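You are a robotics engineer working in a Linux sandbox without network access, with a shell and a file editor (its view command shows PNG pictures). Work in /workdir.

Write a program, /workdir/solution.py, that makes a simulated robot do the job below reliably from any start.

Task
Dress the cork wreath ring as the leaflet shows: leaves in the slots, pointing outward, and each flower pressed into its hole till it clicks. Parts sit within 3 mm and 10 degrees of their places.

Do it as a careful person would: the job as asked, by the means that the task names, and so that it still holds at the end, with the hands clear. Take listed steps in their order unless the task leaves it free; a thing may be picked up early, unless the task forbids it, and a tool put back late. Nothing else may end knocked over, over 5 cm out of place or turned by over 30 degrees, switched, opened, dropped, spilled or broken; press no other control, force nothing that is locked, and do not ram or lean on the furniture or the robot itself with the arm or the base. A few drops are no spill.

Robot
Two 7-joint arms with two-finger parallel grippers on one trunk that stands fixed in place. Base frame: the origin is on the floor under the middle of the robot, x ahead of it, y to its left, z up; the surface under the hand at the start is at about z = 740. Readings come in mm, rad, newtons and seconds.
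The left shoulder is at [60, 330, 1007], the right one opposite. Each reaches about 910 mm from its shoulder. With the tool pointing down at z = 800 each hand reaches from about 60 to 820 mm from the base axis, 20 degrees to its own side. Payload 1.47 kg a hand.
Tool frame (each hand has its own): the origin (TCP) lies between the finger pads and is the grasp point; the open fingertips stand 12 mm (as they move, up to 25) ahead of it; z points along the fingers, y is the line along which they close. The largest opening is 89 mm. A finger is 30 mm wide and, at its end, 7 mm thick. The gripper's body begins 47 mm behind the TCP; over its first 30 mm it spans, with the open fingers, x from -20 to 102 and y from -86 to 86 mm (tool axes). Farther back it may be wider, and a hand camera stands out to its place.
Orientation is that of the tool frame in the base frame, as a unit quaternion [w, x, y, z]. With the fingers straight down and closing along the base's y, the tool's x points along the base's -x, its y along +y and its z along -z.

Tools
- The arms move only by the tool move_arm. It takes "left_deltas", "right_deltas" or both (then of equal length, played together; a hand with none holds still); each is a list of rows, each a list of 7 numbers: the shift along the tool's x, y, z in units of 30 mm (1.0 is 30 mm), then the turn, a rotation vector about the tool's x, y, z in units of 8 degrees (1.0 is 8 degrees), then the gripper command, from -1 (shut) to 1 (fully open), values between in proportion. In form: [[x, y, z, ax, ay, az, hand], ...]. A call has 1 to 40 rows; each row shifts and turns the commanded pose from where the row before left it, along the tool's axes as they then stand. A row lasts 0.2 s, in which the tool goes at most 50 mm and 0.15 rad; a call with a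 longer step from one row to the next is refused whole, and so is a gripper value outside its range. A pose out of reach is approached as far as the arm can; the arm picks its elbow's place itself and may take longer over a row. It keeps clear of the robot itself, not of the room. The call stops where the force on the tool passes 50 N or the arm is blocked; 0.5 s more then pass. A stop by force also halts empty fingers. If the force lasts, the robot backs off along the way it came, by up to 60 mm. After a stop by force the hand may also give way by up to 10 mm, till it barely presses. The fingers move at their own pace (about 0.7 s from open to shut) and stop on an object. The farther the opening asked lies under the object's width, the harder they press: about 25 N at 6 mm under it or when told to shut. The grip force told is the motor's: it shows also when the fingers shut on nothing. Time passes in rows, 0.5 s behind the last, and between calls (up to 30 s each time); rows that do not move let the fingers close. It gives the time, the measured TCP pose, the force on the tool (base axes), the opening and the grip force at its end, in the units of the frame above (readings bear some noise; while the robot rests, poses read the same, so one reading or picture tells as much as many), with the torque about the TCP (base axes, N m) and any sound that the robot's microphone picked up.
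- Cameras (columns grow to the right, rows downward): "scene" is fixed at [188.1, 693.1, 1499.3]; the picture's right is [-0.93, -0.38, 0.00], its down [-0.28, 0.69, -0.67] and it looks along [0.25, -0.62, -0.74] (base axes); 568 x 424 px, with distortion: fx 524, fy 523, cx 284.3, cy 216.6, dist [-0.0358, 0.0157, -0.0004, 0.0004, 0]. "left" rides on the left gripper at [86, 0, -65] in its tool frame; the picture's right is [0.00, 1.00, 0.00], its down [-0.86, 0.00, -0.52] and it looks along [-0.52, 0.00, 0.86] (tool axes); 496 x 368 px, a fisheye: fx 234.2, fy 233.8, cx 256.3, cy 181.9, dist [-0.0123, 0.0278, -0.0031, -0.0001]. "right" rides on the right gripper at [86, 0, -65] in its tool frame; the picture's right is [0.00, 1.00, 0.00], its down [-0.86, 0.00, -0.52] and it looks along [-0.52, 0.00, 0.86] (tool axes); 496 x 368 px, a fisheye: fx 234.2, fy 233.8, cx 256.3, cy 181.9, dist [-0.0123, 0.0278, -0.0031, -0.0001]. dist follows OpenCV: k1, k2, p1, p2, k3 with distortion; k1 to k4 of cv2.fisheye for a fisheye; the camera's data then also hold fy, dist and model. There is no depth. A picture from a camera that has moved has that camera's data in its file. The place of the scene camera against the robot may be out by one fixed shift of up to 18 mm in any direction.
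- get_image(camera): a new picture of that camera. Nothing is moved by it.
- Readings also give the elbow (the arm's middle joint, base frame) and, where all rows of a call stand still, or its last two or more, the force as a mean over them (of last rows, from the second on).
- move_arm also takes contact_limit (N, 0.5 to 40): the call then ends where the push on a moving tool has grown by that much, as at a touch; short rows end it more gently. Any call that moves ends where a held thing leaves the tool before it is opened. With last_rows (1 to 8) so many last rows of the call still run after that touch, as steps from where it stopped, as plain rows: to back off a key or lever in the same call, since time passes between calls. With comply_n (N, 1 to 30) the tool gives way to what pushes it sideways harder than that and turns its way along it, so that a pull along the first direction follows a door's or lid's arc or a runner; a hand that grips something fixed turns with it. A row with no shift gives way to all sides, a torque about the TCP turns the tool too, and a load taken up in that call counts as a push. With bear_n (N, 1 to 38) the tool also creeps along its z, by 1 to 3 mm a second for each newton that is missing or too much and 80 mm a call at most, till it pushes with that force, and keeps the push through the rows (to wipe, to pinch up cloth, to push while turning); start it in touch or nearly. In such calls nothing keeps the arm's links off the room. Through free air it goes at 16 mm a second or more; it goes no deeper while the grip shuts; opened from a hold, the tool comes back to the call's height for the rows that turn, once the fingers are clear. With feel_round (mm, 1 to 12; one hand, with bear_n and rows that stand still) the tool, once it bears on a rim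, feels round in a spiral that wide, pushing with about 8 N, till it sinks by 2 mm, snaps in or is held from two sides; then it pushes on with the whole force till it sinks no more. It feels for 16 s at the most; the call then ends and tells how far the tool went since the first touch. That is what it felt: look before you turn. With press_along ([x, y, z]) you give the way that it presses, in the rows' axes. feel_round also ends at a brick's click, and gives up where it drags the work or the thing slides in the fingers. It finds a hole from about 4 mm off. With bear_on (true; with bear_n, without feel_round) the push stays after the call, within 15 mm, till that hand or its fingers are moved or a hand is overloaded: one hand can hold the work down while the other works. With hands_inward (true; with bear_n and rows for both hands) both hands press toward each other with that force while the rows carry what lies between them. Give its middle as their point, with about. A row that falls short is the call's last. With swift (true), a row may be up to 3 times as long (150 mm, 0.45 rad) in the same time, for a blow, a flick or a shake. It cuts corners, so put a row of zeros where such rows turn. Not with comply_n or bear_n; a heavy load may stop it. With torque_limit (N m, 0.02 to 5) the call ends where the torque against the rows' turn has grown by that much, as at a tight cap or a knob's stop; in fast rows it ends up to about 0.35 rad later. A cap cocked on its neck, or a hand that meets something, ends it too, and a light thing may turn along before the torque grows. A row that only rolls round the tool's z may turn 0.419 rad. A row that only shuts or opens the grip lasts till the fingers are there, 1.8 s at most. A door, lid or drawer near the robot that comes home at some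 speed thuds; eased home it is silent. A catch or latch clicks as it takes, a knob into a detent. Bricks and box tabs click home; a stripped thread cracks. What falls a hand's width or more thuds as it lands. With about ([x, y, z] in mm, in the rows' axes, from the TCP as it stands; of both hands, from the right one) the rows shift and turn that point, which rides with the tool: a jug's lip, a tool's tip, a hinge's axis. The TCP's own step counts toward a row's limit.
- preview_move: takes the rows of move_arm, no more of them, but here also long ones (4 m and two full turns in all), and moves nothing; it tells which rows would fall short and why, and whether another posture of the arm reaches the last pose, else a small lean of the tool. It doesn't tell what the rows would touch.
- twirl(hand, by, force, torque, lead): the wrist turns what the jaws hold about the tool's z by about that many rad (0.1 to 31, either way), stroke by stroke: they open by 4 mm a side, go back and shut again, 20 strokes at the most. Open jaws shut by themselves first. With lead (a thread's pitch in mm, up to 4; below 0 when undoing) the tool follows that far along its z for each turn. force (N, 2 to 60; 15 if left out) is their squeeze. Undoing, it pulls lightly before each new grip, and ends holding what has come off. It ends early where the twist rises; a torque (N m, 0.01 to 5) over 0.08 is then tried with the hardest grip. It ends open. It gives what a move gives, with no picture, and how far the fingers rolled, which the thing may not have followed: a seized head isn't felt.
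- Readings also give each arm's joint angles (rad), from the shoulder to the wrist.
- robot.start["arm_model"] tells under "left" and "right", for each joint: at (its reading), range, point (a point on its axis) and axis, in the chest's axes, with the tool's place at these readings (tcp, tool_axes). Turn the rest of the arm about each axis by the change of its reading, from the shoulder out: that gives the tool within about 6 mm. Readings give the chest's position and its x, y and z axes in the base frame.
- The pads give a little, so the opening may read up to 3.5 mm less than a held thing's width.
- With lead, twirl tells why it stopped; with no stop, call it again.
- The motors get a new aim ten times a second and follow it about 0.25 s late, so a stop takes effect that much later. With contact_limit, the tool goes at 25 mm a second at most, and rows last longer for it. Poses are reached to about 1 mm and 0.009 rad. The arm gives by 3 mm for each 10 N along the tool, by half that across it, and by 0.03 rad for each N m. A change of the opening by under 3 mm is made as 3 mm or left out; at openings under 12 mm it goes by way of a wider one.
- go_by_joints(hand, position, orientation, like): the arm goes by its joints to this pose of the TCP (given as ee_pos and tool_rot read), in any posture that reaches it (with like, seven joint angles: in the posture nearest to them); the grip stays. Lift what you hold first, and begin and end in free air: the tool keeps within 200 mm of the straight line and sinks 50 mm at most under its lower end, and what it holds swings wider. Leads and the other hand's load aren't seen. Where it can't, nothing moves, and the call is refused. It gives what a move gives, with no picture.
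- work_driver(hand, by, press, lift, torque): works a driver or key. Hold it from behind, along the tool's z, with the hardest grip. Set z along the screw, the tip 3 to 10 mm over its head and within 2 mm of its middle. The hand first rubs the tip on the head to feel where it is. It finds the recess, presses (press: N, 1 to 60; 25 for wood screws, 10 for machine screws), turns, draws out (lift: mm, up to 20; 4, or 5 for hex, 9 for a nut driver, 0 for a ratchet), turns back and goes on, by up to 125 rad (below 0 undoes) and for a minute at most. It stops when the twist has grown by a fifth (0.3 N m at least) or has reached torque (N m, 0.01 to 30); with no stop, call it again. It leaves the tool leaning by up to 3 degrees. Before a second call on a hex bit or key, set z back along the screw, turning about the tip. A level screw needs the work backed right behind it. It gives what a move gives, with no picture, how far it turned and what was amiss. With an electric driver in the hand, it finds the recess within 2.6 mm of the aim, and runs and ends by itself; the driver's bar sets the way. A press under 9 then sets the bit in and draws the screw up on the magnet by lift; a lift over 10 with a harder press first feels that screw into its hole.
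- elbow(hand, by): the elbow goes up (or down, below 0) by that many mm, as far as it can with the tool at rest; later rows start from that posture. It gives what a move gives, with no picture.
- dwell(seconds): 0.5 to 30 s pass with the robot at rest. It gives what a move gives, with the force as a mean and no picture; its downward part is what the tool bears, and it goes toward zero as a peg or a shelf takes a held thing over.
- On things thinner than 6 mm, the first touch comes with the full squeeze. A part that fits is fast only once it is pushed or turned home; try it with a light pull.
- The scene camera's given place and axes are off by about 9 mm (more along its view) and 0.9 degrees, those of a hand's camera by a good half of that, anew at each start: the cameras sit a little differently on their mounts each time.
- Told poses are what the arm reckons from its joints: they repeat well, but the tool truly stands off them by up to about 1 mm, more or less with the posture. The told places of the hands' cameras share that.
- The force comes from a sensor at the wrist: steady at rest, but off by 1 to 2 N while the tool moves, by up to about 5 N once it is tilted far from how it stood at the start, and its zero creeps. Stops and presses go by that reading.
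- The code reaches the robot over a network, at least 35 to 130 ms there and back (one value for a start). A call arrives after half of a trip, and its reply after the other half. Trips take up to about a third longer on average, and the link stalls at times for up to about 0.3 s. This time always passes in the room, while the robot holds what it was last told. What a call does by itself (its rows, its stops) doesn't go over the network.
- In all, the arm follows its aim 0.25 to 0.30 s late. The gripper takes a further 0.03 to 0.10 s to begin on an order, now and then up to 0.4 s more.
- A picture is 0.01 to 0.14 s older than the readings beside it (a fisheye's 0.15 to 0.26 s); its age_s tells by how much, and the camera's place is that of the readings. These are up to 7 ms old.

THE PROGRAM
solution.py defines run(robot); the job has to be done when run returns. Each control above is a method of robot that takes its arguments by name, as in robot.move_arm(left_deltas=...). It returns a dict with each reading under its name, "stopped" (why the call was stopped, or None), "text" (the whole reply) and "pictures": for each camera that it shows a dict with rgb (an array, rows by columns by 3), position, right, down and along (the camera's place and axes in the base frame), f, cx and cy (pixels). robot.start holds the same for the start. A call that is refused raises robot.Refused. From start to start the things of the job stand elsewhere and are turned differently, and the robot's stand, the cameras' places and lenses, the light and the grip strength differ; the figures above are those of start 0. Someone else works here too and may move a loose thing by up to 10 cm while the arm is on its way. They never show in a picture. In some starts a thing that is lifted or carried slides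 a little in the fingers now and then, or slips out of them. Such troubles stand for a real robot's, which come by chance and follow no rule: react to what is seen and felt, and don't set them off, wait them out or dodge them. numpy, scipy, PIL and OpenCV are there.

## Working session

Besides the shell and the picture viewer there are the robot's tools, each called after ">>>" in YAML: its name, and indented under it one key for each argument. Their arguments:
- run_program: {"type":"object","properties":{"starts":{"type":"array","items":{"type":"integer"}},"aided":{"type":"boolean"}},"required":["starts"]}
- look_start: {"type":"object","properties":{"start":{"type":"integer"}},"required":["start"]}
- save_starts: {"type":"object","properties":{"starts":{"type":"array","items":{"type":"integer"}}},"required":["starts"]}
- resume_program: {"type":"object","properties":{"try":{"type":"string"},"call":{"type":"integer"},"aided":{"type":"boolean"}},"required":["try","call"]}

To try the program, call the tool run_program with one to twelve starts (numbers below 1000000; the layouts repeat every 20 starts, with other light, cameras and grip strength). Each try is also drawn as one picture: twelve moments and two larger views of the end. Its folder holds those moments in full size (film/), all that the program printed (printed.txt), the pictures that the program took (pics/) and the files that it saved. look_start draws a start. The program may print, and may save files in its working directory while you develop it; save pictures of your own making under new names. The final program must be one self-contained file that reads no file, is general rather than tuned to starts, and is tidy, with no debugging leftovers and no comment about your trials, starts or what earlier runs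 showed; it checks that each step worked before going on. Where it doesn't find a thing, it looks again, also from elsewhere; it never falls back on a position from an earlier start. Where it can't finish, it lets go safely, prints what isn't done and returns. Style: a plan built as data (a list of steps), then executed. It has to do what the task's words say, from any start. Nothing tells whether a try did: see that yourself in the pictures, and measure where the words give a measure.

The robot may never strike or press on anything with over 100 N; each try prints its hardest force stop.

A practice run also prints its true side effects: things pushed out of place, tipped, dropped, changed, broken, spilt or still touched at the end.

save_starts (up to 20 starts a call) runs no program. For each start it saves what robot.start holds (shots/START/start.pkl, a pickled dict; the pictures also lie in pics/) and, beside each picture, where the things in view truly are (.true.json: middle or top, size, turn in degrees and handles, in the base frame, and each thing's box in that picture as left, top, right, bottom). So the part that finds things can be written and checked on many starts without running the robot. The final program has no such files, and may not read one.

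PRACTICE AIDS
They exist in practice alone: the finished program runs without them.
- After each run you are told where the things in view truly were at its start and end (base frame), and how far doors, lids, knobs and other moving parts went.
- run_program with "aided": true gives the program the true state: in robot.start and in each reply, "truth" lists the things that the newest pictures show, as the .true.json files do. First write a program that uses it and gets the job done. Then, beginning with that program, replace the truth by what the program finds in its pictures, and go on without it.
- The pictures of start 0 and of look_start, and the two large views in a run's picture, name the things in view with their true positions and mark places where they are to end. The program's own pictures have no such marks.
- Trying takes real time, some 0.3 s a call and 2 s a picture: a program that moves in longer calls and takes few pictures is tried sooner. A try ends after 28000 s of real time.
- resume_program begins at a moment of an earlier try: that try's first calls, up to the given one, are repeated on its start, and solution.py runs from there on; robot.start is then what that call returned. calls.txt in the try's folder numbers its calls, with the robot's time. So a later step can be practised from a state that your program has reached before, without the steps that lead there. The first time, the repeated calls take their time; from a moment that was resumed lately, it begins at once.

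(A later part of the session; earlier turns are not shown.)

```bash
cd /workdir; cat src/c_parts.py
```

```text
# ---------------------------------------------------------------- leaves and flowers

WAYS = compass(np.arange(0, 360, 6))
Part = namedtuple('Part', 'kind pose quality')


def crossings(field, valid):
    """Sub-pixel (column, row) points where a field changes its sign."""
    found = []
    for step in ((0, 1), (1, 0)):
        here, there = np.s_[:field.shape[0] - step[0], :field.shape[1] - step[1]], np.s_[step[0]:, step[1]:]
        change = (field[here] * field[there] < 0) & valid[here] & valid[there]
        fraction = field[here][change] / (field[here] - field[there])[change]
        found.append(np.argwhere(change) + fraction[:, None] * step)
    return np.vstack(found)[:, ::-1]


def local_colour(colours, mask):
    return blur(colours * mask[..., None], 1.5) / (blur(mask, 1.5)[..., None] + 1e-6)


class Outline:
    """What one picture shows of a part, drawn on the plane through it that faces the camera."""

    def __init__(self, view, kind, middle):
        self.eye, self.depth = view.eye, norm(middle - view.eye)
        ahead = (middle - view.eye) / self.depth
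        right = np.cross(view.pose[:3, 1], ahead)
        right /= norm(right)
        self.axes = np.c_[right, np.cross(ahead, right), ahead]
        scale, reach = view.focal[0] / self.depth, SHAPES[kind].size + 16
        spot, half = view.pixels(middle).round().astype(int), int(1.2 * reach * scale)
        corner = np.clip(spot - half, 0, np.array(view.labels.shape[::-1]) - 8)
        far = np.maximum(spot + half, corner + 8)
        window = np.s_[corner[1]:far[1], corner[0]:far[0]]
        colours, labels = view.colours()[window], view.labels[window]

        own = labels == LABELS[kind]
        if kind == 'poppy':  # its cup is brown in the shade, and black in the middle
            r, g, b = cv2.split(blur(colours, 0.6))
            brown = (b < 0.12 * r - 0.01) & (g > 0.22 * r) & (g < 0.55 * r)
            own = grow(shrink(own, 1), 1) | brown & grow(shrink(own | brown, 2), 3)
            own |= shrink(grow(own, 15 * scale), 15 * scale) & (b < 0.4)
        own = shrink(grow(own | (labels == LABELS['leaf']), 1), 1) & (labels != HIDDEN)
        other = grow(grow(shrink((labels != PLAIN) & ~own, 1), 1), 1) & ~own
        wood = ~own & ~other

        core, ground = shrink(own, 1), shrink(wood, 1)
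        inner, outer = local_colour(colours, core + 0.02 * own), local_colour(colours, ground)
        blend = ((colours - outer) * (inner - outer)).sum(-1) / (((inner - outer) ** 2).sum(-1) + 1e-6)
        blend = np.where(core, 1, np.where(shrink(wood, 2), 0, blend))
        edge = self.flatten(view.eye + view.rays(crossings(blend - 0.5, grow(ground, 3) & ~grow(other, 1)) + corner))
        edge = edge[norm(edge, axis=1) < reach]
        self.edge = edge[::1 + len(edge) // 110] @ WAYS.T

        every = max(1, int(round(1.4 * scale)))
        rows, columns = np.mgrid[:own.shape[0]:every, :own.shape[1]:every]
        spots = self.flatten(view.eye + view.rays(np.dstack([columns, rows]) + corner))
        near = norm(spots, axis=-1) < reach
        self.own, self.wood = spots[own[rows, columns] & near], spots[wood[rows, columns] & near]

    def flatten(self, points):
        local = (points - self.eye) @ self.axes
        return self.depth * local[..., :2] / local[..., 2:]

    def distance(self, pose, pieces, spots):
        """How far spots, given by their reach along WAYS, lie outside the posed pieces (below 0: inside)."""
        starts = np.cumsum([0] + [len(piece) for piece in pieces[:-1]])
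        bounds = np.maximum.reduceat(self.flatten(place(pose, np.vstack(pieces))) @ WAYS.T, starts)
        return (spots - bounds[:, None]).max(2).min(0)

    def overlap(self, pose, pieces):
        """Counts: the part's spots that are covered, those missed nearby, and wood that is covered."""
        outside = self.distance(pose, pieces, self.own @ WAYS.T)
        return np.array([(outside < 0.5).sum(), ((outside > 0.5) & (outside < 8)).sum(),
                         (self.distance(pose, pieces, self.wood @ WAYS.T) < -0.5).sum()])


def edge_errors(kind, pose, outlines, soft):
    """The edges' distances from a posed part, damped beyond soft."""
    errors = np.concatenate([o.distance(pose, SHAPES[kind].pieces, o.edge) for o in outlines])
    return np.sign(errors) * soft * np.sqrt(np.log1p((errors / soft) ** 2))


def fit_pose(kind, pose, outlines, spread):
    """Move a part's pose onto its outlines; the smaller a spread, the stiffer that axis of the part."""
    to_middle = shift(*SHAPES[kind].middle)
    before, after, x = pose @ to_middle, inv(to_middle), np.zeros(6)
    for soft in (2.0, 0.8):
        x = least_squares(lambda x: np.r_[edge_errors(kind, before @ nudge(x) @ after, outlines, soft), x / spread],
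                          x, method='lm', x_scale=[1, 1, 1, 3, 3, 3], ftol=2e-3, max_nfev=80).x
    return before @ nudge(x) @ after


def quality(kind, pose, outlines):
    """How well a pose explains the outlines, from 0 to 1."""
    covered, missed, wrong = sum(o.overlap(pose, SHAPES[kind].pieces) for o in outlines)
    return covered / (covered + missed + wrong + 1.0)


def triangulate(outlines):
    """The point behind the middles of the blobs."""
    matrix, vector = np.zeros((3, 3)), np.zeros(3)
    for o in outlines:
        centre = np.zeros(2)
        for reach in (32, 28, 28):
            near = o.own[norm(o.own - centre, axis=1) < reach]
            centre = near.mean(0) if len(near) else centre
        ray = o.axes @ np.r_[centre, o.depth]
        across = np.eye(3) - np.outer(ray, ray) / (ray @ ray)
        matrix += across + 1e-3 * np.eye(3)
        vector += across @ o.eye + 1e-3 * (o.eye + o.depth * o.axes[:, 2])
    return np.linalg.solve(matrix, vector)


# The ways in which a part can rest: its turn, how stiff that is, its origin's heights over the table,
# and how much better than the others it has to fit.
Rest = namedtuple('Rest', 'turn spread heights doubt', defaults=[0.0])
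LEAF_RESTS = [Rest(turn(y=9), (1, 30, 90), (13, 14, 18, 24, 31, 37)),
              Rest(turn(y=8) @ turn(x=180), (1, 30, 90), (16, 22, 28, 34, 40)),
              Rest(turn(x=72), (5, 5, 90), (11, 14, 22, 30, 36)),
              Rest(turn(x=-72), (5, 5, 90), (11, 14, 22, 30, 36))]
FLOWER_RESTS = [Rest(turn(), (0.2, 0.2, 0.2), (14, 18, 24, 28, 32)),
                Rest(turn(y=54), (60, 0.5, 0.2), (10, 28, 34)),
                Rest(turn(y=88), (60, 0.5, 0.2), (22, 40, 46), 0.01),
                Rest(turn(y=180), (0.2, 0.2, 0.2), (36, 54, 60), 0.04)]


def locate(kind, views, middle):
    """The part of this kind that the views show near a point, or None."""
    for _ in range(2):
        outlines = [o for o in (Outline(view, kind, middle) for view in views) if len(o.edge) > 12]
        if len(outlines) < 2:
            return None
        middle = triangulate(outlines)
    found = []
    for rest in LEAF_RESTS if kind == 'leaf' else FLOWER_RESTS:
        yaws = range(0, 360, 20) if max(rest.spread) > 1 else [0]
        guesses = [shift(*middle) @ turn(z=yaw) @ rest.turn @ inv(shift(*SHAPES[kind].middle)) for yaw in yaws]
        costs = np.array([norm(edge_errors(kind, pose, outlines, 3.0)) for pose in guesses])
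        dips = [k for k in costs.argsort() if costs[k] <= min(costs[k - 1], costs[(k + 1) % len(costs)])]
        for k in dips[:2]:
            pose = fit_pose(kind, guesses[k], outlines, np.r_[50, 50, 50, rest.spread])
            afloat = min(abs(pose[2, 3] - TABLE - height) for height in rest.heights)
            found.append(Part(kind, pose, quality(kind, pose, outlines) - 0.006 * max(0, afloat - 2) - rest.doubt))
    found.sort(key=lambda part: -part.quality)
    locate.found = found
    return found[0]


def dark_rim(kind):
    """The dark outline that a hand's camera sees next to a held part's peg: its centre, points, normals."""
    if kind == 'leaf':
        normals = np.c_[-compass([-60, -48, -36, -25, 25, 36, 48, 60]), np.zeros(8)]
        return np.array([-6.9, 0, 0]), 6.9 * normals, 1.1 * normals
    normals = compass([-90, -90, -90, -50, -20, 20, 50, 90, 90, 90]) @ [[-0.64, 0, -0.77], [0, 1, 0]]
    points = 2 * normals + np.outer([3, 1.5, 0, 0, 0, 0, 0, 0, 1.5, 3], (0, 0, 1)) + (0, 0, -12)
    return np.array([0, 0, -12.0]), points, 0.8 * normals


def measure_held(view, kind, pose):
    """Correct the pose of a part that is held about upright, its peg's height being taken as known."""
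    colours = blur(view.colours(), 0.5)

    def sample(points):
        return cv2.remap(colours, view.pixels(points).astype(np.float32), None, cv2.INTER_LINEAR)

    anchor, points, normals = dark_rim(kind)
    along, across = (12, 2) if kind == 'leaf' else (20, 7)
    shifts = np.stack(np.meshgrid(np.arange(-along, along, 0.15), np.arange(-across, across, 0.15), [0.0]), -1)
    shifts = place(turn(z=heading(pose[:, 0])), shifts.reshape(-1, 1, 3))
    outside, inside = (sample(place(pose, points + side * normals) + shifts) for side in (1, -1))
    step = outside[..., 0] - inside[..., 0]
    score = np.sort(step / (outside[..., 0] + inside[..., 0] + 0.05), 1)[:, :-2].mean(1)
    if kind != 'leaf':
        score *= inside[..., 1].mean(1) > 1.15 * inside[..., 0].mean(1)
    if score.max() < 0.2:
        return None
    near = norm(shifts - shifts[score.argmax()], axis=-1)[:, 0] < 1.5
    pose = shift(*shifts[(step.mean(1) * near).argmax(), 0]) @ pose

    outlines = [Outline(view, kind, place(pose, SHAPES[kind].middle))]

    def agreement(poses):
        return np.array([np.exp(-edge_errors(kind, pose, outlines, 100) ** 2 / 2).sum() for pose in poses])

    def leaned(pose):
        leans = np.arange(-25, 26)
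        poses = [pose @ shift(*anchor) @ turn(y=lean) @ shift(*-anchor) for lean in leans]
        return poses[np.argmax((agreement(poses) + 3) / (1 + (leans / 20) ** 2))]

    def turned(pose):
        """A leaf can turn on its bud; its dark midrib and its edges show how far."""
        poses = [pose @ turn(z=yaw) for yaw in np.arange(-32, 32.1, 0.5)]
        rib = np.c_[np.arange(14, 48), np.zeros(34), np.full(34, 8.5)]
        red, green, _ = np.moveaxis([sample(np.array([place(pose, rib + (0, y, 0)) for pose in poses]))
                                     for y in (0, 1.3, -1.3)], -1, 0)
        beside = green[1:].min(0) * (green > 1.3 * red).all(0)
        lit = beside > 0.6 * np.percentile(beside, 97)
        darker = (np.clip((beside - green[0]) / (green[0] + 0.1), 0, 0.3) * lit).sum(1) / (lit.sum(1) + 6)
        return poses[np.argmax(darker + 0.001 * agreement(poses))]

    return leaned(turned(pose)) if kind == 'leaf' else leaned(pose)
```

```bash
cd /workdir; cat src/g_job.py
```

```text
# ---------------------------------------------------------------- the handling

# Where the peg is set down on one try after another, from where the place is seen.
DITHER = ((0, 0), (0.5, 0), (0, 0), (-0.8, 0), (0.8, 0), (0, 0.7), (0, -0.7), (1.7, 0), (-1.7, 0),
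          (0, 1.3), (0, -1.3))

# The turns in which a part may be laid down, the handiest first.
LEAF_LAYINGS = [turn(y=18), turn(y=8) @ turn(x=180), turn(x=90), turn(x=-90)]
FLOWER_LAYINGS = [turn(y=side * angle) for angle in (54, 70, 88, 120) for side in (1, -1)]


class Job(Site):
    def get_ready(self):
        for arm in self.arms:
            arm.park(50)

    def put(self, kind, name):
        """Bring a part of this kind into its place, unless there is one."""
        if name not in self.filled:
            self.insert(self.fetch(kind, name), name)

    def recover(self):
        """Free both hands and look anew."""
        self.let_go()
        self.seek_ring(self.use(self.busy or self.arms[0]))
        if all(arm.lens.any() for arm in self.arms):
            self.survey()

    def let_go(self):
        for arm in sorted(self.arms, key=lambda arm: arm is not self.busy):
            if arm.grips():
                self.lay_down(self.use(arm))
            arm.load = None
            arm.rise(LOOK_HEIGHT)
            arm.set_fingers(89)

    def stand_clear(self):
        self.let_go()
        for arm in self.arms:
            arm.park(0 if self.ring is None else self.ring[1, 3])

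    # -- taking a part

    def fetch(self, kind, name):
        """Take a loose part of this kind, ready for its place. Gives the arm that holds it."""
        for _ in range(24):
            spots = [spot for spot in self.loose if spot.kind == kind and spot.snags < 3]
            if not spots:
                break
            spot = min(spots, key=self.rank)
            arm = self.arms[int(spot.middle[1] < self.ring[1, 3]) ^ (spot.snags == 2)]
            part, views = self.examine(arm, spot)
            if part is None:
                note('none', spot.middle, len(views))
                spot.snags = max(2, spot.snags + 1)
                continue
            spot.middle, ground = place(part.pose, SHAPES[kind].middle), self.surroundings(part, views)
            grasp, taker = best_grasp(arm, ground, placing_grasps(part)), arm
            note('part', kind, part.pose[:3, 3], tilt(part.pose), part.pose[2, 1], heading(part.pose[:, 0 if kind == 'leaf' else 2]), part.quality, grasp and (grasp.cost, tool_angles(grasp.tool)))
            if grasp is None:
                spot.snags += 1
                if spot.snags == 1 and min(spots, key=self.rank) is not spot:
                    continue
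                grasp, taker = best_grasp(arm, ground, carrying_grasps(part)), None
            if grasp is None and kind == 'leaf':
                grasp, taker = best_grasp(arm, ground, passing_grasps(part)), self.other(arm)
            if grasp is None:
                note('NO GRASP')
                self.shove(arm, spot, best_grasp(arm, ground, shoves(part, ground, self.ring[:2, 3])))
                continue
            held = grasp.held if taker is arm else inv(BUD_GRASP)
            if taker and not self.facings(taker, kind, held, seat(self.ring, name)):
                self.drag_ring(taker, kind, held, name)
                spot.snags = max(0, spot.snags - 1)
                continue
            self.grip(arm, part, grasp)
            self.loose.remove(spot)
            if taker is None:
                self.lay_down(arm)
                continue
            if taker is not arm:
                self.pass_over(arm, taker)
            return taker
        raise Trouble(f'no {kind} could be taken')

    def rank(self, spot):
        """Parts on the ring come first, then those on the boards; awkward ones and specks on a cloth come last."""
        on_ring = norm((spot.middle - self.ring[:3, 3])[:2]) < RING_OUTER + 30
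        in_rack = any(on_board(board, -20)[cell(spot.middle)] for board in self.boards)
        return spot.snags - 1.5 * on_ring - 0.2 * in_rack + 3 * (self.tall[cell(spot.middle)] > TABLE)

    def shove(self, arm, spot, push):
        """Push a part that is hemmed in, if there is a way to."""
        if push is not None:
            arm.set_fingers(0)
            arm.travel(shift(z=35) @ push.tool)
            arm.lower(push.tool)
            arm.feel(push.tool @ SHOVE, 6, 2)
            note('shoved', push.tool[:3, 3], arm.pose[:3, 3], arm.force)
            spot.middle, spot.snags = spot.middle + 0.7 * (arm.pose - push.tool)[:3, 3], 1
            arm.rise(LOOK_HEIGHT)

    def grip(self, arm, part, grasp):
        """Take a part, after a last look. One that was found in the same place twice is taken in any case."""
        arm.set_fingers(grasp.opening)
        view = arm.look_from(shift(z=35) @ grasp.tool)
        middle = place(part.pose, SHAPES[part.kind].middle)
        there = quality(part.kind, part.pose, [Outline(view, part.kind, middle)]) > 0.6
        note('still', quality(part.kind, part.pose, [Outline(view, part.kind, middle)]), tool_angles(grasp.tool), grasp.cost)
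        if not there and all(norm(middle - other) > 4 for other in self.missed):
            self.missed.append(middle)
            raise Trouble(f'the {part.kind} is no longer where it was')
        arm.lower(grasp.tool)
        arm.set_fingers(grasp.width - 7)
        off = (inv(arm.pose) @ grasp.tool)[:3, 3]
        note('grip', arm.opening, arm.force, off)
        if not arm.holds(grasp.width):
            arm.set_fingers(grasp.opening)
            raise Trouble(f'the fingers did not shut on the {part.kind} as they should')
        arm.load = part.kind, shift(off[0], 0, off[2]) @ grasp.held
        arm.lift(22, 8)
        if not arm.holds(grasp.width):
            raise Trouble(f'the {part.kind} slipped out')

    def pass_over(self, giver, taker):
        """Hand a leaf over above the table, so that the taker gets it by the bud."""
        kind, held = giver.load
        axes = np.array([held[2, :3], BUD_GRASP[:3, 2], BUD_GRASP[:3, 0]])
        half = np.arccos(np.clip(axes[0] @ axes[1], -1, 1)) / 2
        wanted = [(0, -arm.sign * np.sin(half), -np.cos(half)) for arm in (giver, taker)] + [(0, 0, 1)]
        leaf = shift(np.clip(self.ring[0, 3], 430, 530), self.ring[1, 3] / 2, PARK_HEIGHT - 20)
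        leaf[:3, :3] = Rotation.align_vectors(wanted, axes, [1, 1, half > 1.2])[0].as_matrix()
        width = giver.opening
        giver.rise(CARRY_HEIGHT)
        giver.glide(leaf @ inv(held))
        giver.move(leaf @ inv(held))
        leaf, taker.asked = giver.pose @ held, 32
        try:
            taker.travel(leaf @ BUD_GRASP @ shift(z=-110))
            taker.move(leaf @ BUD_GRASP @ shift(z=-30))
            note('pass', giver.joints, taker.joints, giver.opening, taker.look() and '')
            if not giver.holds(width):
                raise Trouble('the leaf slipped out')
            taker.feel(leaf @ BUD_GRASP, 3, 2)
            taker.set_fingers(SHAPES[kind].width - 7)
            off = (inv(taker.pose) @ leaf @ BUD_GRASP)[:3, 3]
            note('passed', off, taker.opening, taker.force, giver.force, taker.look() and '')
            if not taker.holds(SHAPES[kind].width):
                taker.set_fingers(32)
                raise Trouble('the other hand did not get the leaf')
            giver.set_fingers(20)
            giver.load, taker.load = None, (kind, shift(off[0], 0, off[2]) @ inv(BUD_GRASP))
        finally:
            empty, self.busy = (taker, giver) if giver.load else (giver, taker)
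            if norm(empty.aim[:3, 3] - leaf[:3, 3]) < 100:
                empty.move(empty.aim @ shift(z=-110))
            empty.park(self.ring[1, 3])
            self.busy.glide(self.busy.hovering((*leaf[:2, 3], PARK_HEIGHT - 50), self.busy.twist(self.busy.aim)))

    def lay_down(self, arm):
        """Lay the held part on a board, or else inside the ring, if possible so that it is easy to take again."""
        kind, held = arm.load
        shape, width, heights = SHAPES[kind], round(arm.opening), self.heights(self.loose)
        ground, room = Ground(heights), elbow_room(heights == BOARD_TOP)
        handy = np.minimum(room, 50) - abs(norm(GRID - arm.shoulder[:2], axis=-1) - 440) / 20
        patches = [(*at, BOARD_TOP) for at in peaks(handy * (room > 28), 0, 45, 8)]
        pose = next(chain(*(self.layings(arm, ground, places, width)
                            for places in (patches, [(*self.ring[:2, 3], TABLE)]))), None)
        if pose is None:
            raise Trouble(f'there is no room to lay the {kind} down')
        arm.travel(shift(z=25) @ pose @ inv(held))
        arm.feel(shift(z=-8) @ pose @ inv(held), 2, 1.5)
        note('laid', place(pose, shape.middle), tilt(pose), heading(pose[:, 2]), (arm.pose @ held)[2, 3] - pose[2, 3])
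        for opening in (max(13, width + 2), width + 14):
            arm.set_fingers(opening)
        arm.load = None
        self.loose.insert(0, Loose(kind, place(pose, shape.middle)))
        arm.move(arm.aim @ shift(z=-35), 12)

    def layings(self, arm, ground, patches, width):
        """Poses in which the arm can lay its part on one of the patches, the best first."""
        kind, held = arm.load
        shape, rests = SHAPES[kind], LEAF_LAYINGS if kind == 'leaf' else FLOWER_LAYINGS
        for choosy, rest, patch in product((True, False), rests, patches):
            if tilt(rest @ inv(held)) < 125:
                continue
            rest = rest @ inv(shift(*shape.middle))
            rest = shift(z=-place(rest, np.vstack([*shape.pieces, shape.peg]))[:, 2].min()) @ rest
            options = []
            for yaw in range(0, 360, 30):
                pose = shift(*patch) @ turn(z=yaw) @ rest
                laying = best_grasp(arm, ground, [Grasp(0, pose @ inv(held), held, width + 14, width)])
                taking = best_grasp(arm, ground, placing_grasps(Part(kind, pose, 1))) if choosy and laying else laying
                if taking:
                    options.append((laying.cost + taking.cost, yaw, pose))
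            if options:
                yield min(options)[2]

    # -- the ring

    def facings(self, arm, kind, held, target):
        """The turns on a place in which the arm reaches it, the easiest first."""
        tools = [(target @ facing @ inv(held), facing) for facing in ring_facings(kind)]
        return [facing for tool, facing in sorted(tools, key=lambda pair: arm.strain(pair[0])) if arm.works_at(tool)]

    def drag_ring(self, arm, kind, held, name):
        """Hook a hand into the ring and draw it as little as will bring the places within reach."""
        heights, centre = self.heights(self.loose, with_ring=False), self.ring[:2, 3]
        limits = [(room, min(least, room[cell(centre)] - 2)) for room, least in
                  ((elbow_room(heights == TABLE), RING_OUTER + 6), (elbow_room(heights <= BOARD_TOP), RING_OUTER + 46))]
        front = min([board.pose[0, 3] for board in self.boards], default=centre[0]) - 80
        spare = 15 * compass(arm.bearing(centre))

        def serves(move, names):
            path, ring = cell(centre + np.linspace(0, 1, 8)[:, None] * move), shift(*(move + spare)) @ self.ring
            return (centre[0] + move[0] > front and all(room[path].min() >= least for room, least in limits)
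                    and all(self.facings(arm, kind, held, seat(ring, other)) for other in names))

        moves = sorted(box((-160, 60), (-140, 140), (0, 0), 9.9)[::2, :2], key=norm)
        wanted = [[other for other in PLACES if other[:4] == name[:4] and other not in self.filled], [name]]
        move = next((move for names in wanted for move in moves if serves(move, names)), None)
        if move is None:
            raise Trouble(f'{name} cannot be brought within reach')
        way = np.r_[compass(heading(move)), 0]
        hooks = [tool_pose((*centre, TABLE + 32) + 30 * way, heading(move) + side) for side in (90, -90)]
        hook = min(hooks, key=self.use(arm).strain)
        arm.travel(shift(z=LOOK_HEIGHT - hook[2, 3]) @ hook)
        arm.set_fingers(0)
        try:
            arm.lower(hook)
            arm.feel(shift(*(norm(move) + 22) * way) @ hook, 12, 5)
            note('drag', move, arm.pose[:2, 3] - hook[:2, 3], arm.force)
            arm.move(shift(*-20 * way) @ arm.aim)
        finally:
            arm.rise(LOOK_HEIGHT)
        arm.asked = 89
        self.seek_ring(arm)

    # -- putting a part in

    def line_up(self, arm, name):
        """Hover beside a place and see it and the held part together. Gives the pose that the part is to have."""
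        for back, high, lost in ((0, 0, False), (5, 6, False), (0, 0, True), (5, 6, False), (10, 14, False)):
            if lost:
                self.seek_ring(arm)
            kind, held = arm.load
            facings = self.facings(arm, kind, held, seat(self.ring, name))
            if not facings:
                raise Trouble(f'{name} is out of reach')
            hover = shift((-15 if kind == 'leaf' else 4) + back, 0, high + 11 - SHAPES[kind].peg[2])
            goal = seat(self.ring, name) @ facings[0] @ hover @ inv(held)
            if norm(goal[:3, 3] - arm.aim[:3, 3]) > 35:
                arm.travel(shift(z=30) @ goal)
            arm.lower(goal)
            if not arm.holds(SHAPES[kind].width):
                raise Trouble(f'the {kind} slipped out')
            view = arm.look()
            target, pose = self.sight(view, name), measure_held(view, kind, view.tool @ held)
            if pose is not None:
                arm.load = kind, inv(view.tool) @ pose
                change = inv(held) @ arm.load[1]
                note('held', place(change, SHAPES[kind].peg) - SHAPES[kind].peg, rotation_vector(change))
            if target is not None and pose is not None:
                return target @ facings[0]
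            note('UNSEEN', target is None, pose is None)
        raise Trouble(f'{name} and the {arm.load[0]} could not be lined up')

    def insert(self, arm, name):
        kind = arm.load[0]
        shape, depth = SHAPES[kind], -SHAPES[kind].peg[2]

        def height():
            return (arm.pose @ arm.load[1] @ (*shape.peg, 1))[2] - RING_TOP

        def push(limit, most):
            """Gives how far the part sank."""
            before = height()
            arm.feel(shift(z=-min(most, before + depth + 3)) @ arm.aim, limit, 0.8)
            note('  push', limit, place(inv(target) @ arm.pose @ arm.load[1], shape.peg), arm.force, arm.clicked)
            return before - height()

        arm.clicked = False
        for attempt, dither in enumerate(DITHER):
            target = self.line_up(arm, name)
            note('try', name, attempt)
            arm.move(target @ shift(*dither, depth + height()) @ inv(arm.load[1]))
            push(3, 32)
            while -8 < height() < 1.5 and push(6, 8) > 0.5:
                pass
            if height() <= -8:
                break
            # The peg stands on the ring's top, which shows how low it hangs in the hand.
            if attempt == 1 or not -4 < height() < 0:
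                arm.load = kind, inv(arm.pose) @ shift(z=-height()) @ arm.pose @ arm.load[1]
            arm.lift(11 - height())
        else:
            raise Trouble(f'the {kind} does not go into {name}')
        for limit in (5, 8) if kind == 'leaf' else (8, 13, 20):
            if not (height() < 1 - depth if kind == 'leaf' else arm.clicked):
                push(limit, 7)
        arm.set_fingers(shape.width + 12)
        arm.load = None
        arm.lift(50)
        if kind == 'leaf':
            self.check_leaf(arm.look(), name, target)
        elif not arm.clicked:
            self.press_home(arm, target)
        self.filled[name] = kind

    def press_home(self, arm, target):
        """Press on a flower with the shut fingertips till it clicks."""
        over = tool_pose(place(target, (0, 0, 80)), tool_angles(arm.aim)[2])
        arm.move(shift(z=25) @ over)
        arm.set_fingers(0)
        arm.move(over)
        for limit in (12, 22, 34):
            if not arm.clicked:
                arm.feel(shift(z=-27) @ over, limit, 1)
                note('  home', limit, arm.pose[2, 3], arm.force, arm.clicked)
        arm.move(shift(z=25) @ over)
        arm.set_fingers(89)
        if not arm.clicked:
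            raise Trouble('the flower did not click')

    def check_leaf(self, view, name, target):
        """See that a leaf sits in its slot and points outward."""
        seen = self.sight(view, name)
        target = target if seen is None else seen
        outlines = [Outline(view, 'leaf', place(target, SHAPES['leaf'].middle))]
        pose = fit_pose('leaf', target, outlines, np.array([9, 9, 0.02, 0.02, 0.02, 9]))
        error = inv(target) @ pose
        note('check', error[:3, 3], rotation_vector(error), quality('leaf', pose, outlines))
        if norm(error[:3, 3]) > 3.5 or norm(rotation_vector(error)) > 9 or quality('leaf', pose, outlines) < 0.6:
            raise Trouble(f'the leaf does not sit in {name}')


# ---------------------------------------------------------------- the plan

Step = namedtuple('Step', 'action arguments', defaults=[()])
TRIES = 6


def opening_steps(job):
    return [Step(job.get_ready), *(Step(job.calibrate, (arm,)) for arm in job.arms), Step(job.survey)]


def dressing_steps(job):
    """The leaflet's steps. After each the wreath is inspected, and whatever is missing is put in again."""
    steps, puts = [], []
    for kind, names in LEAFLET:
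        # Awkward leaves come last and by the right hand, so the places nearest to it are kept for them.
        names = sorted(names, key=lambda name: -norm(seat(job.ring, name)[:3, 3] - job.arms[1].shoulder))
        new = [Step(job.put, (kind, name)) for name in names]
        puts += new
        steps += new + [Step(job.inspect)] + puts
    return steps


def execute(job, step):
    """Do a step, looking anew after each trouble. Tells whether it worked."""
    for attempt in range(TRIES):
        try:
            if attempt or any(arm.load for arm in job.arms):
                job.recover()
            step.action(*step.arguments)
            return True
        except Exception as trouble:  # a refused call or a failed fit also ends only this attempt
            note('TROUBLE', step.action.__name__, trouble, '' if isinstance(trouble, Trouble) else open('exc.txt', 'a').write(__import__('traceback').format_exc()))
            print(f'{step.action.__name__}: {trouble}')
    return False


def run(robot):
    job = Job(robot)
    if all(execute(job, step) for step in opening_steps(job)):
        given_up = []
        for step in dressing_steps(job):
            if step not in given_up and not execute(job, step):
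                given_up.append(step)
    execute(job, Step(job.stand_clear))
    missing = [f'{kind} in {name}' for kind, names in LEAFLET for name in names if name not in job.filled]
    print('Not done: ' + ', '.join(missing) if missing else 'The wreath is dressed.')
```

```bash
cd /workdir; cat src/d_arm.py src/e_site.py
```

```text
# ---------------------------------------------------------------- an arm

LOOK_HEIGHT, CARRY_HEIGHT, PARK_HEIGHT = 870.0, 895.0, 1000.0


class Arm:
    def __init__(self, robot, side):
        self.robot, self.side, self.sign = robot, side, 1 if side == 'left' else -1
        start, chest = robot.start, shift(*robot.start['chest position'])
        chest[:3, :3], self.model = np.transpose(start['chest axes']), start['arm_model'][side]
        self.chest, self.shoulder = chest, place(chest, self.model['point'][0])
        self.lens, self.clicked, self.ground = np.zeros(7), False, Ground(np.full(GRID.shape[:2], TABLE))
        self.read(start)
        self.asked = self.opening
        self.load = None  # the kind of part that it holds, and that part's pose in the hand

    def read(self, reply, aim=None):
        """Take in a reply. The aim is the commanded pose, from which the next rows start."""
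        self.pose = shift(*reply[f'{self.side}_ee_pos'])
        self.pose[:3, :3] = Rotation.from_quat(np.roll(reply[f'{self.side}_tool_rot'], -1)).as_matrix()
        self.opening, self.joints = reply[f'{self.side}_opening'], reply[f'{self.side}_joint angles']
        self.clicked |= bool(re.search('heard.*(snap|click)', reply['text']))
        self.stopped = reply.get('stopped')
        self.aim = self.pose if self.stopped or aim is None else aim
        self.force = np.array(reply[f'{self.side}_force'])

    # -- where it gets to

    def forward(self, joints):
        """The hand's pose at these joint angles."""
        pose, model, hand = self.chest, self.model, shift(*self.model['tcp'])
        for point, axis, change in zip(np.array(model['point']), model['axis'], np.subtract(joints, model['at'])):
            pose = pose @ shift(*point) @ turn(*np.degrees(change) * np.array(axis)) @ shift(*-point)
        hand[:3, :3] = np.transpose(model['tool_axes'])
        return pose @ hand

    def posture(self, goal):
        """The joint angles for a pose with the elbow straight up, where it stays off the wall."""
        def misfit(joints):
            error = inv(goal) @ self.forward(joints)
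            return np.r_[error[:3, 3], 4 * rotation_vector(error), 300 * joints[2]]

        guess = [-self.sign * self.bearing(goal[:3, 3]), 0, 0, 115, 0, 70, self.sign * (self.twist(goal) - 180)]
        joints = least_squares(misfit, np.radians(guess), method='lm', ftol=1e-3, xtol=1e-3).x
        return np.clip(np.radians(wrap(np.degrees(joints))), *np.transpose(self.model['range']) * 0.97)

    def bearing(self, point):
        return heading(np.asarray(point)[:2] - self.shoulder[:2])

    def twist(self, pose):
        """The hand's yaw against the arm. The wrist's last joint ends at 0 and at 360."""
        return (tool_angles(pose)[2] - self.bearing(pose[:3, 3])) % 360

    def stretch(self, pose):
        """How far the wrist is from the shoulder."""
        shoulder = (self.shoulder - pose[:3, 3]) @ pose[:3, :3]
        return np.hypot(np.hypot(*shoulder[:2]) - 76, shoulder[2] + 247)

    def reaches(self, pose):
        column = norm(place(pose, ((0, 0, 0), (100, 0, -75), (0, 0, -200)))[:, :2] - self.shoulder[:2], axis=1)
        return 185 < self.stretch(pose) < 634 and column.min() > 130

    def works_at(self, pose):
        return self.reaches(pose) and self.reaches(shift(z=CARRY_HEIGHT - pose[2, 3]) @ pose)

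    def clears(self, poses):
        return all(self.ground.cost(place(pose, hand_points(89))) is not None for pose in poses)

    def strain(self, pose):
        stretch = self.stretch(pose)
        return abs(self.twist(pose) - 180) / 200 + max(0, 250 - stretch, stretch - 590) / 30

    def hovering(self, point, twist, pitch=0.0):
        """A pose with the TCP at a point, or as near to it as the arm reaches with ease."""
        point = np.array(point, float)
        way = np.r_[compass(self.bearing(point)), 0] * (1 if norm((point - self.shoulder)[:2]) > 400 else -1)
        poses = (tool_pose(point - back * way, self.bearing(point) + twist, pitch) for back in range(0, 900, 10))
        return next(pose for pose in poses if self.reaches(pose) and self.stretch(pose) > 230)

    # -- moving

    def way(self, start, goal, step):
        """The poses after start on a straight line to goal, turning the way round that the wrist allows."""
        first, last = tool_angles(start), tool_angles(goal)
        wrist = self.bearing(start[:3, 3]) + 180 + self.sign * np.degrees(self.joints[6])
        first[2] = wrist + wrap(first[2] - wrist)
        last[2] = first[2] + wrap(last[2] - first[2])
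        if abs(last[2] - first[2]) > 30:
            last[2] = self.bearing(goal[:3, 3]) + self.twist(goal)
        swing = norm((last - first)[:2]) + abs(last - first)[2]
        count = int(np.ceil(max(norm(goal[:3, 3] - start[:3, 3]) / step, swing / 8.3, 1)))
        shares = np.linspace(0, 1, count + 1)[1:, None]
        return [shift(*point) @ turn(x, y) @ tool_pose((0, 0, 0), yaw) for point, (x, y, yaw) in
                zip(start[:3, 3] + shares * (goal - start)[:3, 3], first + shares * (last - first))]

    def follow(self, poses, **options):
        """Pass through the poses, a row each, unless the robot stops."""
        for k in range(0, len(poses), 40):
            path, hand = [self.aim] + poses[k:k + 40], min(1, self.asked / 44.5 - 1)
            steps = [inv(here) @ there for here, there in zip(path, path[1:])]
            rows = np.array([[*(step[:3, 3] / 30), *(rotation_vector(step) / 8), hand] for step in steps])
            self.read(self.robot.move_arm(**{f'{self.side}_deltas': rows.tolist()}, **options), path[-1])
            if self.stopped:
                return
        # The arm stands a little off its aim at random, so one reading corrects the aim only in part.
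        error = inv(self.aim) @ self.pose
        weight = 0.35 if norm(error[:3, 3]) < 1.3 else 1.0
        self.aim = self.aim @ nudge(weight * np.r_[error[:3, 3], rotation_vector(error)])

    def expect_free(self):
        if self.stopped:
            raise Trouble(f'the {self.side} arm did not get through: {self.stopped}')

    def move(self, goal, step=45.0):
        """Go straight through free air and come to rest."""
        self.follow(self.way(self.aim, goal, step) + [goal] * 2)
        self.expect_free()
        if norm(self.pose[:3, 3] - goal[:3, 3]) > 12:
            raise Trouble(f'the {self.side} arm fell short')

    def feel(self, goal, limit, step):
        """Go slowly toward goal till the push grows by limit. Tells whether it did."""
        self.follow(self.way(self.aim, goal, step) + [goal] * 2, contact_limit=limit)
        return bool(self.stopped)

    def lift(self, by, step=20.0):
        self.move(shift(z=by) @ self.aim, step)

    def rise(self, height):
        if self.aim[2, 3] < height - 5:
            self.lift(height - self.aim[2, 3], 40)

    def glide(self, goal):
        """Go straight for a long way, raising the elbow every so often, since it drifts toward the wall."""
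        for stage in self.way(self.aim, goal, 30)[::-5][::-1]:
            self.follow(self.way(self.aim, stage, 31))
            self.expect_free()
            self.read(self.robot.elbow(hand=self.side, by=200), self.aim)
            self.expect_free()

    def arc(self, goal):
        """Where the hand passes when it goes to goal by the joints."""
        return [self.forward(joints) for joints in np.linspace(self.joints, self.posture(goal), 11)[1:-1]]

    def swing(self, goal):
        """Go by the joints."""
        orientation = np.roll(Rotation.from_matrix(goal[:3, :3]).as_quat(), 1).tolist()
        try:
            reply = self.robot.go_by_joints(hand=self.side, position=goal[:3, 3].tolist(), orientation=orientation,
                                            like=self.posture(goal).tolist())
        except self.robot.Refused as refusal:
            note('REFUSED', str(refusal), goal[:3, 3], tool_angles(goal))
            return self.glide(goal)
        self.read(reply, goal)
        self.expect_free()

    def travel(self, goal):
        """Go up, across and down. A part is carried slowly, so that it does not fly far if it slips."""
        if norm(goal[:2, 3] - self.aim[:2, 3]) > 30 or norm(rotation_vector(inv(self.aim) @ goal)) > 20:
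            height = CARRY_HEIGHT if self.load else LOOK_HEIGHT
            self.rise(height)
            over = shift(z=max(0, height - goal[2, 3])) @ goal
            line, arc = self.way(self.aim, over, 35), self.arc(over)
            if self.load and self.clears(line) and all(map(self.reaches, line)):
                self.glide(over)
            elif not self.clears(arc):
                note('detour', self.aim[:3, 3], over[:3, 3])
                halfway = arc[len(arc) // 2]
                inner = self.shoulder[:2] + 0.7 * (halfway[:2, 3] - self.shoulder[:2])
                self.swing(self.hovering((*inner, over[2, 3] + 20), self.twist(halfway)))
            self.swing(over)
        self.move(goal)

    def lower(self, goal):
        """Feel the way down to a pose."""
        if self.feel(goal, 4, 4) and self.pose[2, 3] - goal[2, 3] > 3:
            raise Trouble(f'the {self.side} hand met something on the way down')

    def park(self, beside):
        """Wait well to the side of this y."""
        self.travel(self.hovering((340, self.sign * max(340, self.sign * beside + 450), PARK_HEIGHT), 180))

    # -- fingers and camera

    def set_fingers(self, opening):
        self.asked = max(opening, 0)
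        self.follow([self.aim])

    def grips(self):
        return self.load is not None and self.opening > self.asked + 1.5

    def holds(self, width):
        return abs(self.opening - width) < min(3.5, 0.6 * width)

    def look(self):
        return View(self.robot.get_image(camera=self.side)['pictures'][self.side], self.pose, self.opening, self.lens)

    def look_from(self, pose):
        self.travel(pose)
        return self.look()


# ---------------------------------------------------------------- what stands on the table

def blueness(view):
    r, g, b = cv2.split(blur(view.colours(), 1.5))
    return np.clip(np.log((b + 0.03) / (np.sqrt(r * g) + 0.03)), -1, 1)


def tall_things(views, ring):
    """A height map of the table with the cloths, the leaflet that leans back, and the wall."""
    tint, (ahead, aside) = share(views, blueness, TABLE + 10), np.moveaxis(GRID - ring[:2, 3], -1, 0)
    cloth = grow(shrink((tint > 0.5) & (ahead > -120) | (tint < -0.25) & (aside > 400), 14), 17)
    paper = grow(shrink((tint > 0.22) & (ahead > RING_OUTER) & (abs(aside) < 400), 3), 3)
    leaflet = np.maximum.accumulate(shrink(grow(paper, 16), 16))
    behind = elbow_room(grow(shrink(leaflet, 20), 22))
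    wall = ((tint > 0.08)[abs(ahead[:, 0]) < 150].mean(0) > 0.75) & (aside[0] < -550)
    wall = grow(np.maximum.accumulate(wall[::-1])[None, ::-1], 12)
    return TABLE + np.maximum(np.maximum(60 * cloth, 3 * behind), 600 * wall)


def spot_parts(views, kind):
    """The rough places of the parts of a kind."""
    level, radius = (762, 9) if kind == 'leaf' else (774, 17)
    seen = share(views, lambda view: shrink(grow(view.labels == LABELS[kind], 3), 3), level)
    kernel = disc(radius / CELL).astype(np.float32)
    solid = cv2.filter2D(seen, -1, kernel / kernel.sum())
    crowded = cv2.blur(seen, (45, 45)) > 0.6
    return [np.r_[at, level] for at in peaks(solid * ~crowded + 0.1 * blur(seen, 4), 0.42, 40, 16)]


def on_board(board, margin=0.0):
    local = (GRID - board.pose[:2, 3]) @ board.pose[:2, :2]
    return (abs(local) < np.array(board.half) + margin).all(-1)


def near(point, radius):
    return norm(GRID - point[:2], axis=-1) < radius


def elbow_room(free):
    """For each cell, how far it is to the nearest one that is not free."""
    return CELL * cv2.distanceTransform(free.astype(np.uint8), cv2.DIST_L2, 5)


class Ground:
    """Heights to keep the hand above, once with a narrow margin and once with a wide one."""

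    def __init__(self, heights):
        self.narrow, self.wide = (cv2.dilate(heights.astype(np.float32), disc(cells)) for cells in (1, 3))

    def cost(self, points):
        """None if one of the points would strike, else how near they come to it, from 0 to 1."""
        at = cell(points)
        if (points[:, 2] - self.narrow[at]).min() < 1.2:
            return None
        return float(np.clip(1 - (points[:, 2] - self.wide[at]).min() / 3, 0, 1))


@lru_cache(maxsize=None)
def hand_points(*openings):
    return np.vstack([HAND_BODY] + [piece for opening in openings for piece in finger_pieces(opening, 5)])


# ---------------------------------------------------------------- grasps

# tool: where the hand goes; held: the part's pose in the hand then; opening: before it shuts on width.
Grasp = namedtuple('Grasp', 'cost tool held opening width')

# The hand against a leaf that it holds by the bud, ready for the ring.
BUD_GRASP = tool_pose(SHAPES['leaf'].hold, 0) @ shift(8, 0, -20)
SHOVE = shift(y=35)


def levelled(part):
    """The part's pose with its y level, so that level fingers can take it; one for each way they may face."""
    pose, middle = part.pose, SHAPES[part.kind].hold
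    if part.kind == 'leaf':
        turns = [turn(z=heading(pose[:, 0])) @ turn(y=-np.degrees(np.arcsin(pose[2, 0])))]
    elif not 10 < tilt(pose) < 170:
        turns = [turn(z=yaw) @ turn(y=tilt(pose)) for yaw in range(0, 360, 15)]
    else:
        turns = [turn(z=heading(pose[:, 2])) @ turn(y=tilt(pose))]
    return [shift(*place(pose, middle)) @ way @ inv(shift(*middle)) for way in turns]


def face_up(leaf):
    return tilt(leaf.pose) < 45 and abs(leaf.pose[2, 1]) < 0.45


def best_grasp(arm, ground, options):
    """The cheapest of the options that the arm reaches without striking anything, or None."""
    best = None
    for option in sorted((o._replace(cost=o.cost + arm.strain(o.tool)) for o in options), key=lambda o: o.cost):
        if best is not None and best.cost <= option.cost:
            break
        if arm.works_at(option.tool):
            crowding = ground.cost(place(option.tool, hand_points(option.opening, option.width)))
            if crowding is not None and (best is None or option.cost + 3 * crowding < best.cost):
                best = option._replace(cost=option.cost + 3 * crowding)
    return best


def placing_grasps(part):
    """The grasps from which a part can go straight into the ring, its peg in sight of the hand's camera."""
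    shape, leaf = SHAPES[part.kind], part.kind == 'leaf'
    if not (face_up(part) if leaf else tilt(part.pose) < 70):
        return
    leans, sideways, depths, openings = ((0, 7, -7, 14, -12), (-8, -4), (20, 22, 24), (28, 22)) if leaf else \
                                        ((-18, -22), (-2, -6, -10), (17, 20, 23, 26), (62, 55))
    for lean, x, z, opening in product(leans, sideways, depths, openings):
        in_part = tool_pose(shape.hold, 0, lean) @ shift(-x, 0, -z)
        if place(in_part, finger_pieces(shape.width)[0])[:, 2].min() > 1.5:
            cost = abs(lean - leans[0]) / 8 + abs(x - sideways[0]) / 8 + abs(z - depths[0]) / 4
            for pose in levelled(part):
                yield Grasp(cost + (opening != openings[0]), pose @ in_part, inv(in_part), opening, shape.width)


def passing_grasps(leaf):
    """The grasps by a leaf's tab or blade that leave its bud free for the other hand."""
    for yaw, pitch, x, opening in product((0, 180), (0, 10, -10), (0, -6, 6), (20, 14)):
        in_part = turn(z=yaw) @ turn(y=pitch) @ shift(x)
        in_part = shift(z=-2.5 - place(in_part, finger_pieces(3)[0])[:, 2].max()) @ in_part
        if (leaf.pose @ in_part)[2, 2] < -0.7:
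            yield Grasp(abs(pitch) / 10 + abs(x) / 6 + (opening < 20), leaf.pose @ in_part, inv(in_part), opening, 3)
    for side, yaw, pitch, opening in product((90, -90), (0, 180), (35, 25, 45), (24, 16)):
        in_part = shift(34, 0, 11) @ turn(x=side) @ turn(y=-pitch) @ turn(z=yaw) @ shift(z=-21)
        if (leaf.pose @ in_part)[2, 2] < -0.55:
            yield Grasp(abs(pitch - 35) / 10 + (opening < 24), leaf.pose @ in_part, inv(in_part), opening, 3)


def carrying_grasps(part):
    """Any grasps by a flower's head or a leaf's bud that serve to lay it down elsewhere."""
    shape, leaf = SHAPES[part.kind], part.kind == 'leaf'
    if leaf and not face_up(part):
        return
    pose = levelled(part)[0]
    yaws, rolls, depths, openings = ((0, 180), [0], (20, 23, 24.5), (28, 20)) if leaf else \
                                    (range(0, 360, 20), (0, 15, -15), (15, 20, 25), (62, 54))
    for yaw, roll, pitch in product(yaws, rolls, (0, 15, -15, 30)):
        hand = tool_pose(place(pose, shape.hold), heading(pose[:, 1]) - 90 + yaw, pitch) @ turn(x=roll)
        askew = abs(hand[:3, 1] @ pose[:3, 2])
        for x, z, opening in product((0, -8, 8), depths, openings) if askew < 0.55 else ():
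            tool = hand @ shift(-x, 0, -z)
            cost = 12 * askew + (abs(pitch) + abs(roll)) / 15 + abs(x) / 8 + abs(z - depths[0]) / 5
            yield Grasp(cost + (opening != openings[0]), tool, inv(tool) @ pose, opening, shape.width)


def shoves(part, ground, toward):
    """Where the shut fingertips can start to push a part along the tool's y, and so into free room."""
    body = place(part.pose, np.vstack(SHAPES[part.kind].pieces))
    level = body[:, 2].max() - (7 if part.kind == 'leaf' else 20)
    room, top = elbow_room(ground.narrow < body[:, 2].min() + 3), body[body[:, 2] > level, :2]
    for way in WAYS[::5]:
        behind = top.mean(0) - (14 - ((top - top.mean(0)) @ way).min()) * way
        tool = tool_pose((*behind, level + fingertip(0)), heading(way) - 90)
        after = body[:, :2] + 25 * way
        if ground.cost(place(tool @ SHOVE, hand_points(0))) is not None:
            cost = norm(after.mean(0) - toward) / 30 - min(room[cell(after)].min(), 25) / 4
            yield Grasp(cost, tool, None, 0, 0)


def ring_facings(kind):
    """How a part may be turned on its place: a flower such that the fingers stand across the ring."""
    return [np.eye(4)] if kind == 'leaf' else [turn(z=100), turn(z=-100)]
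```

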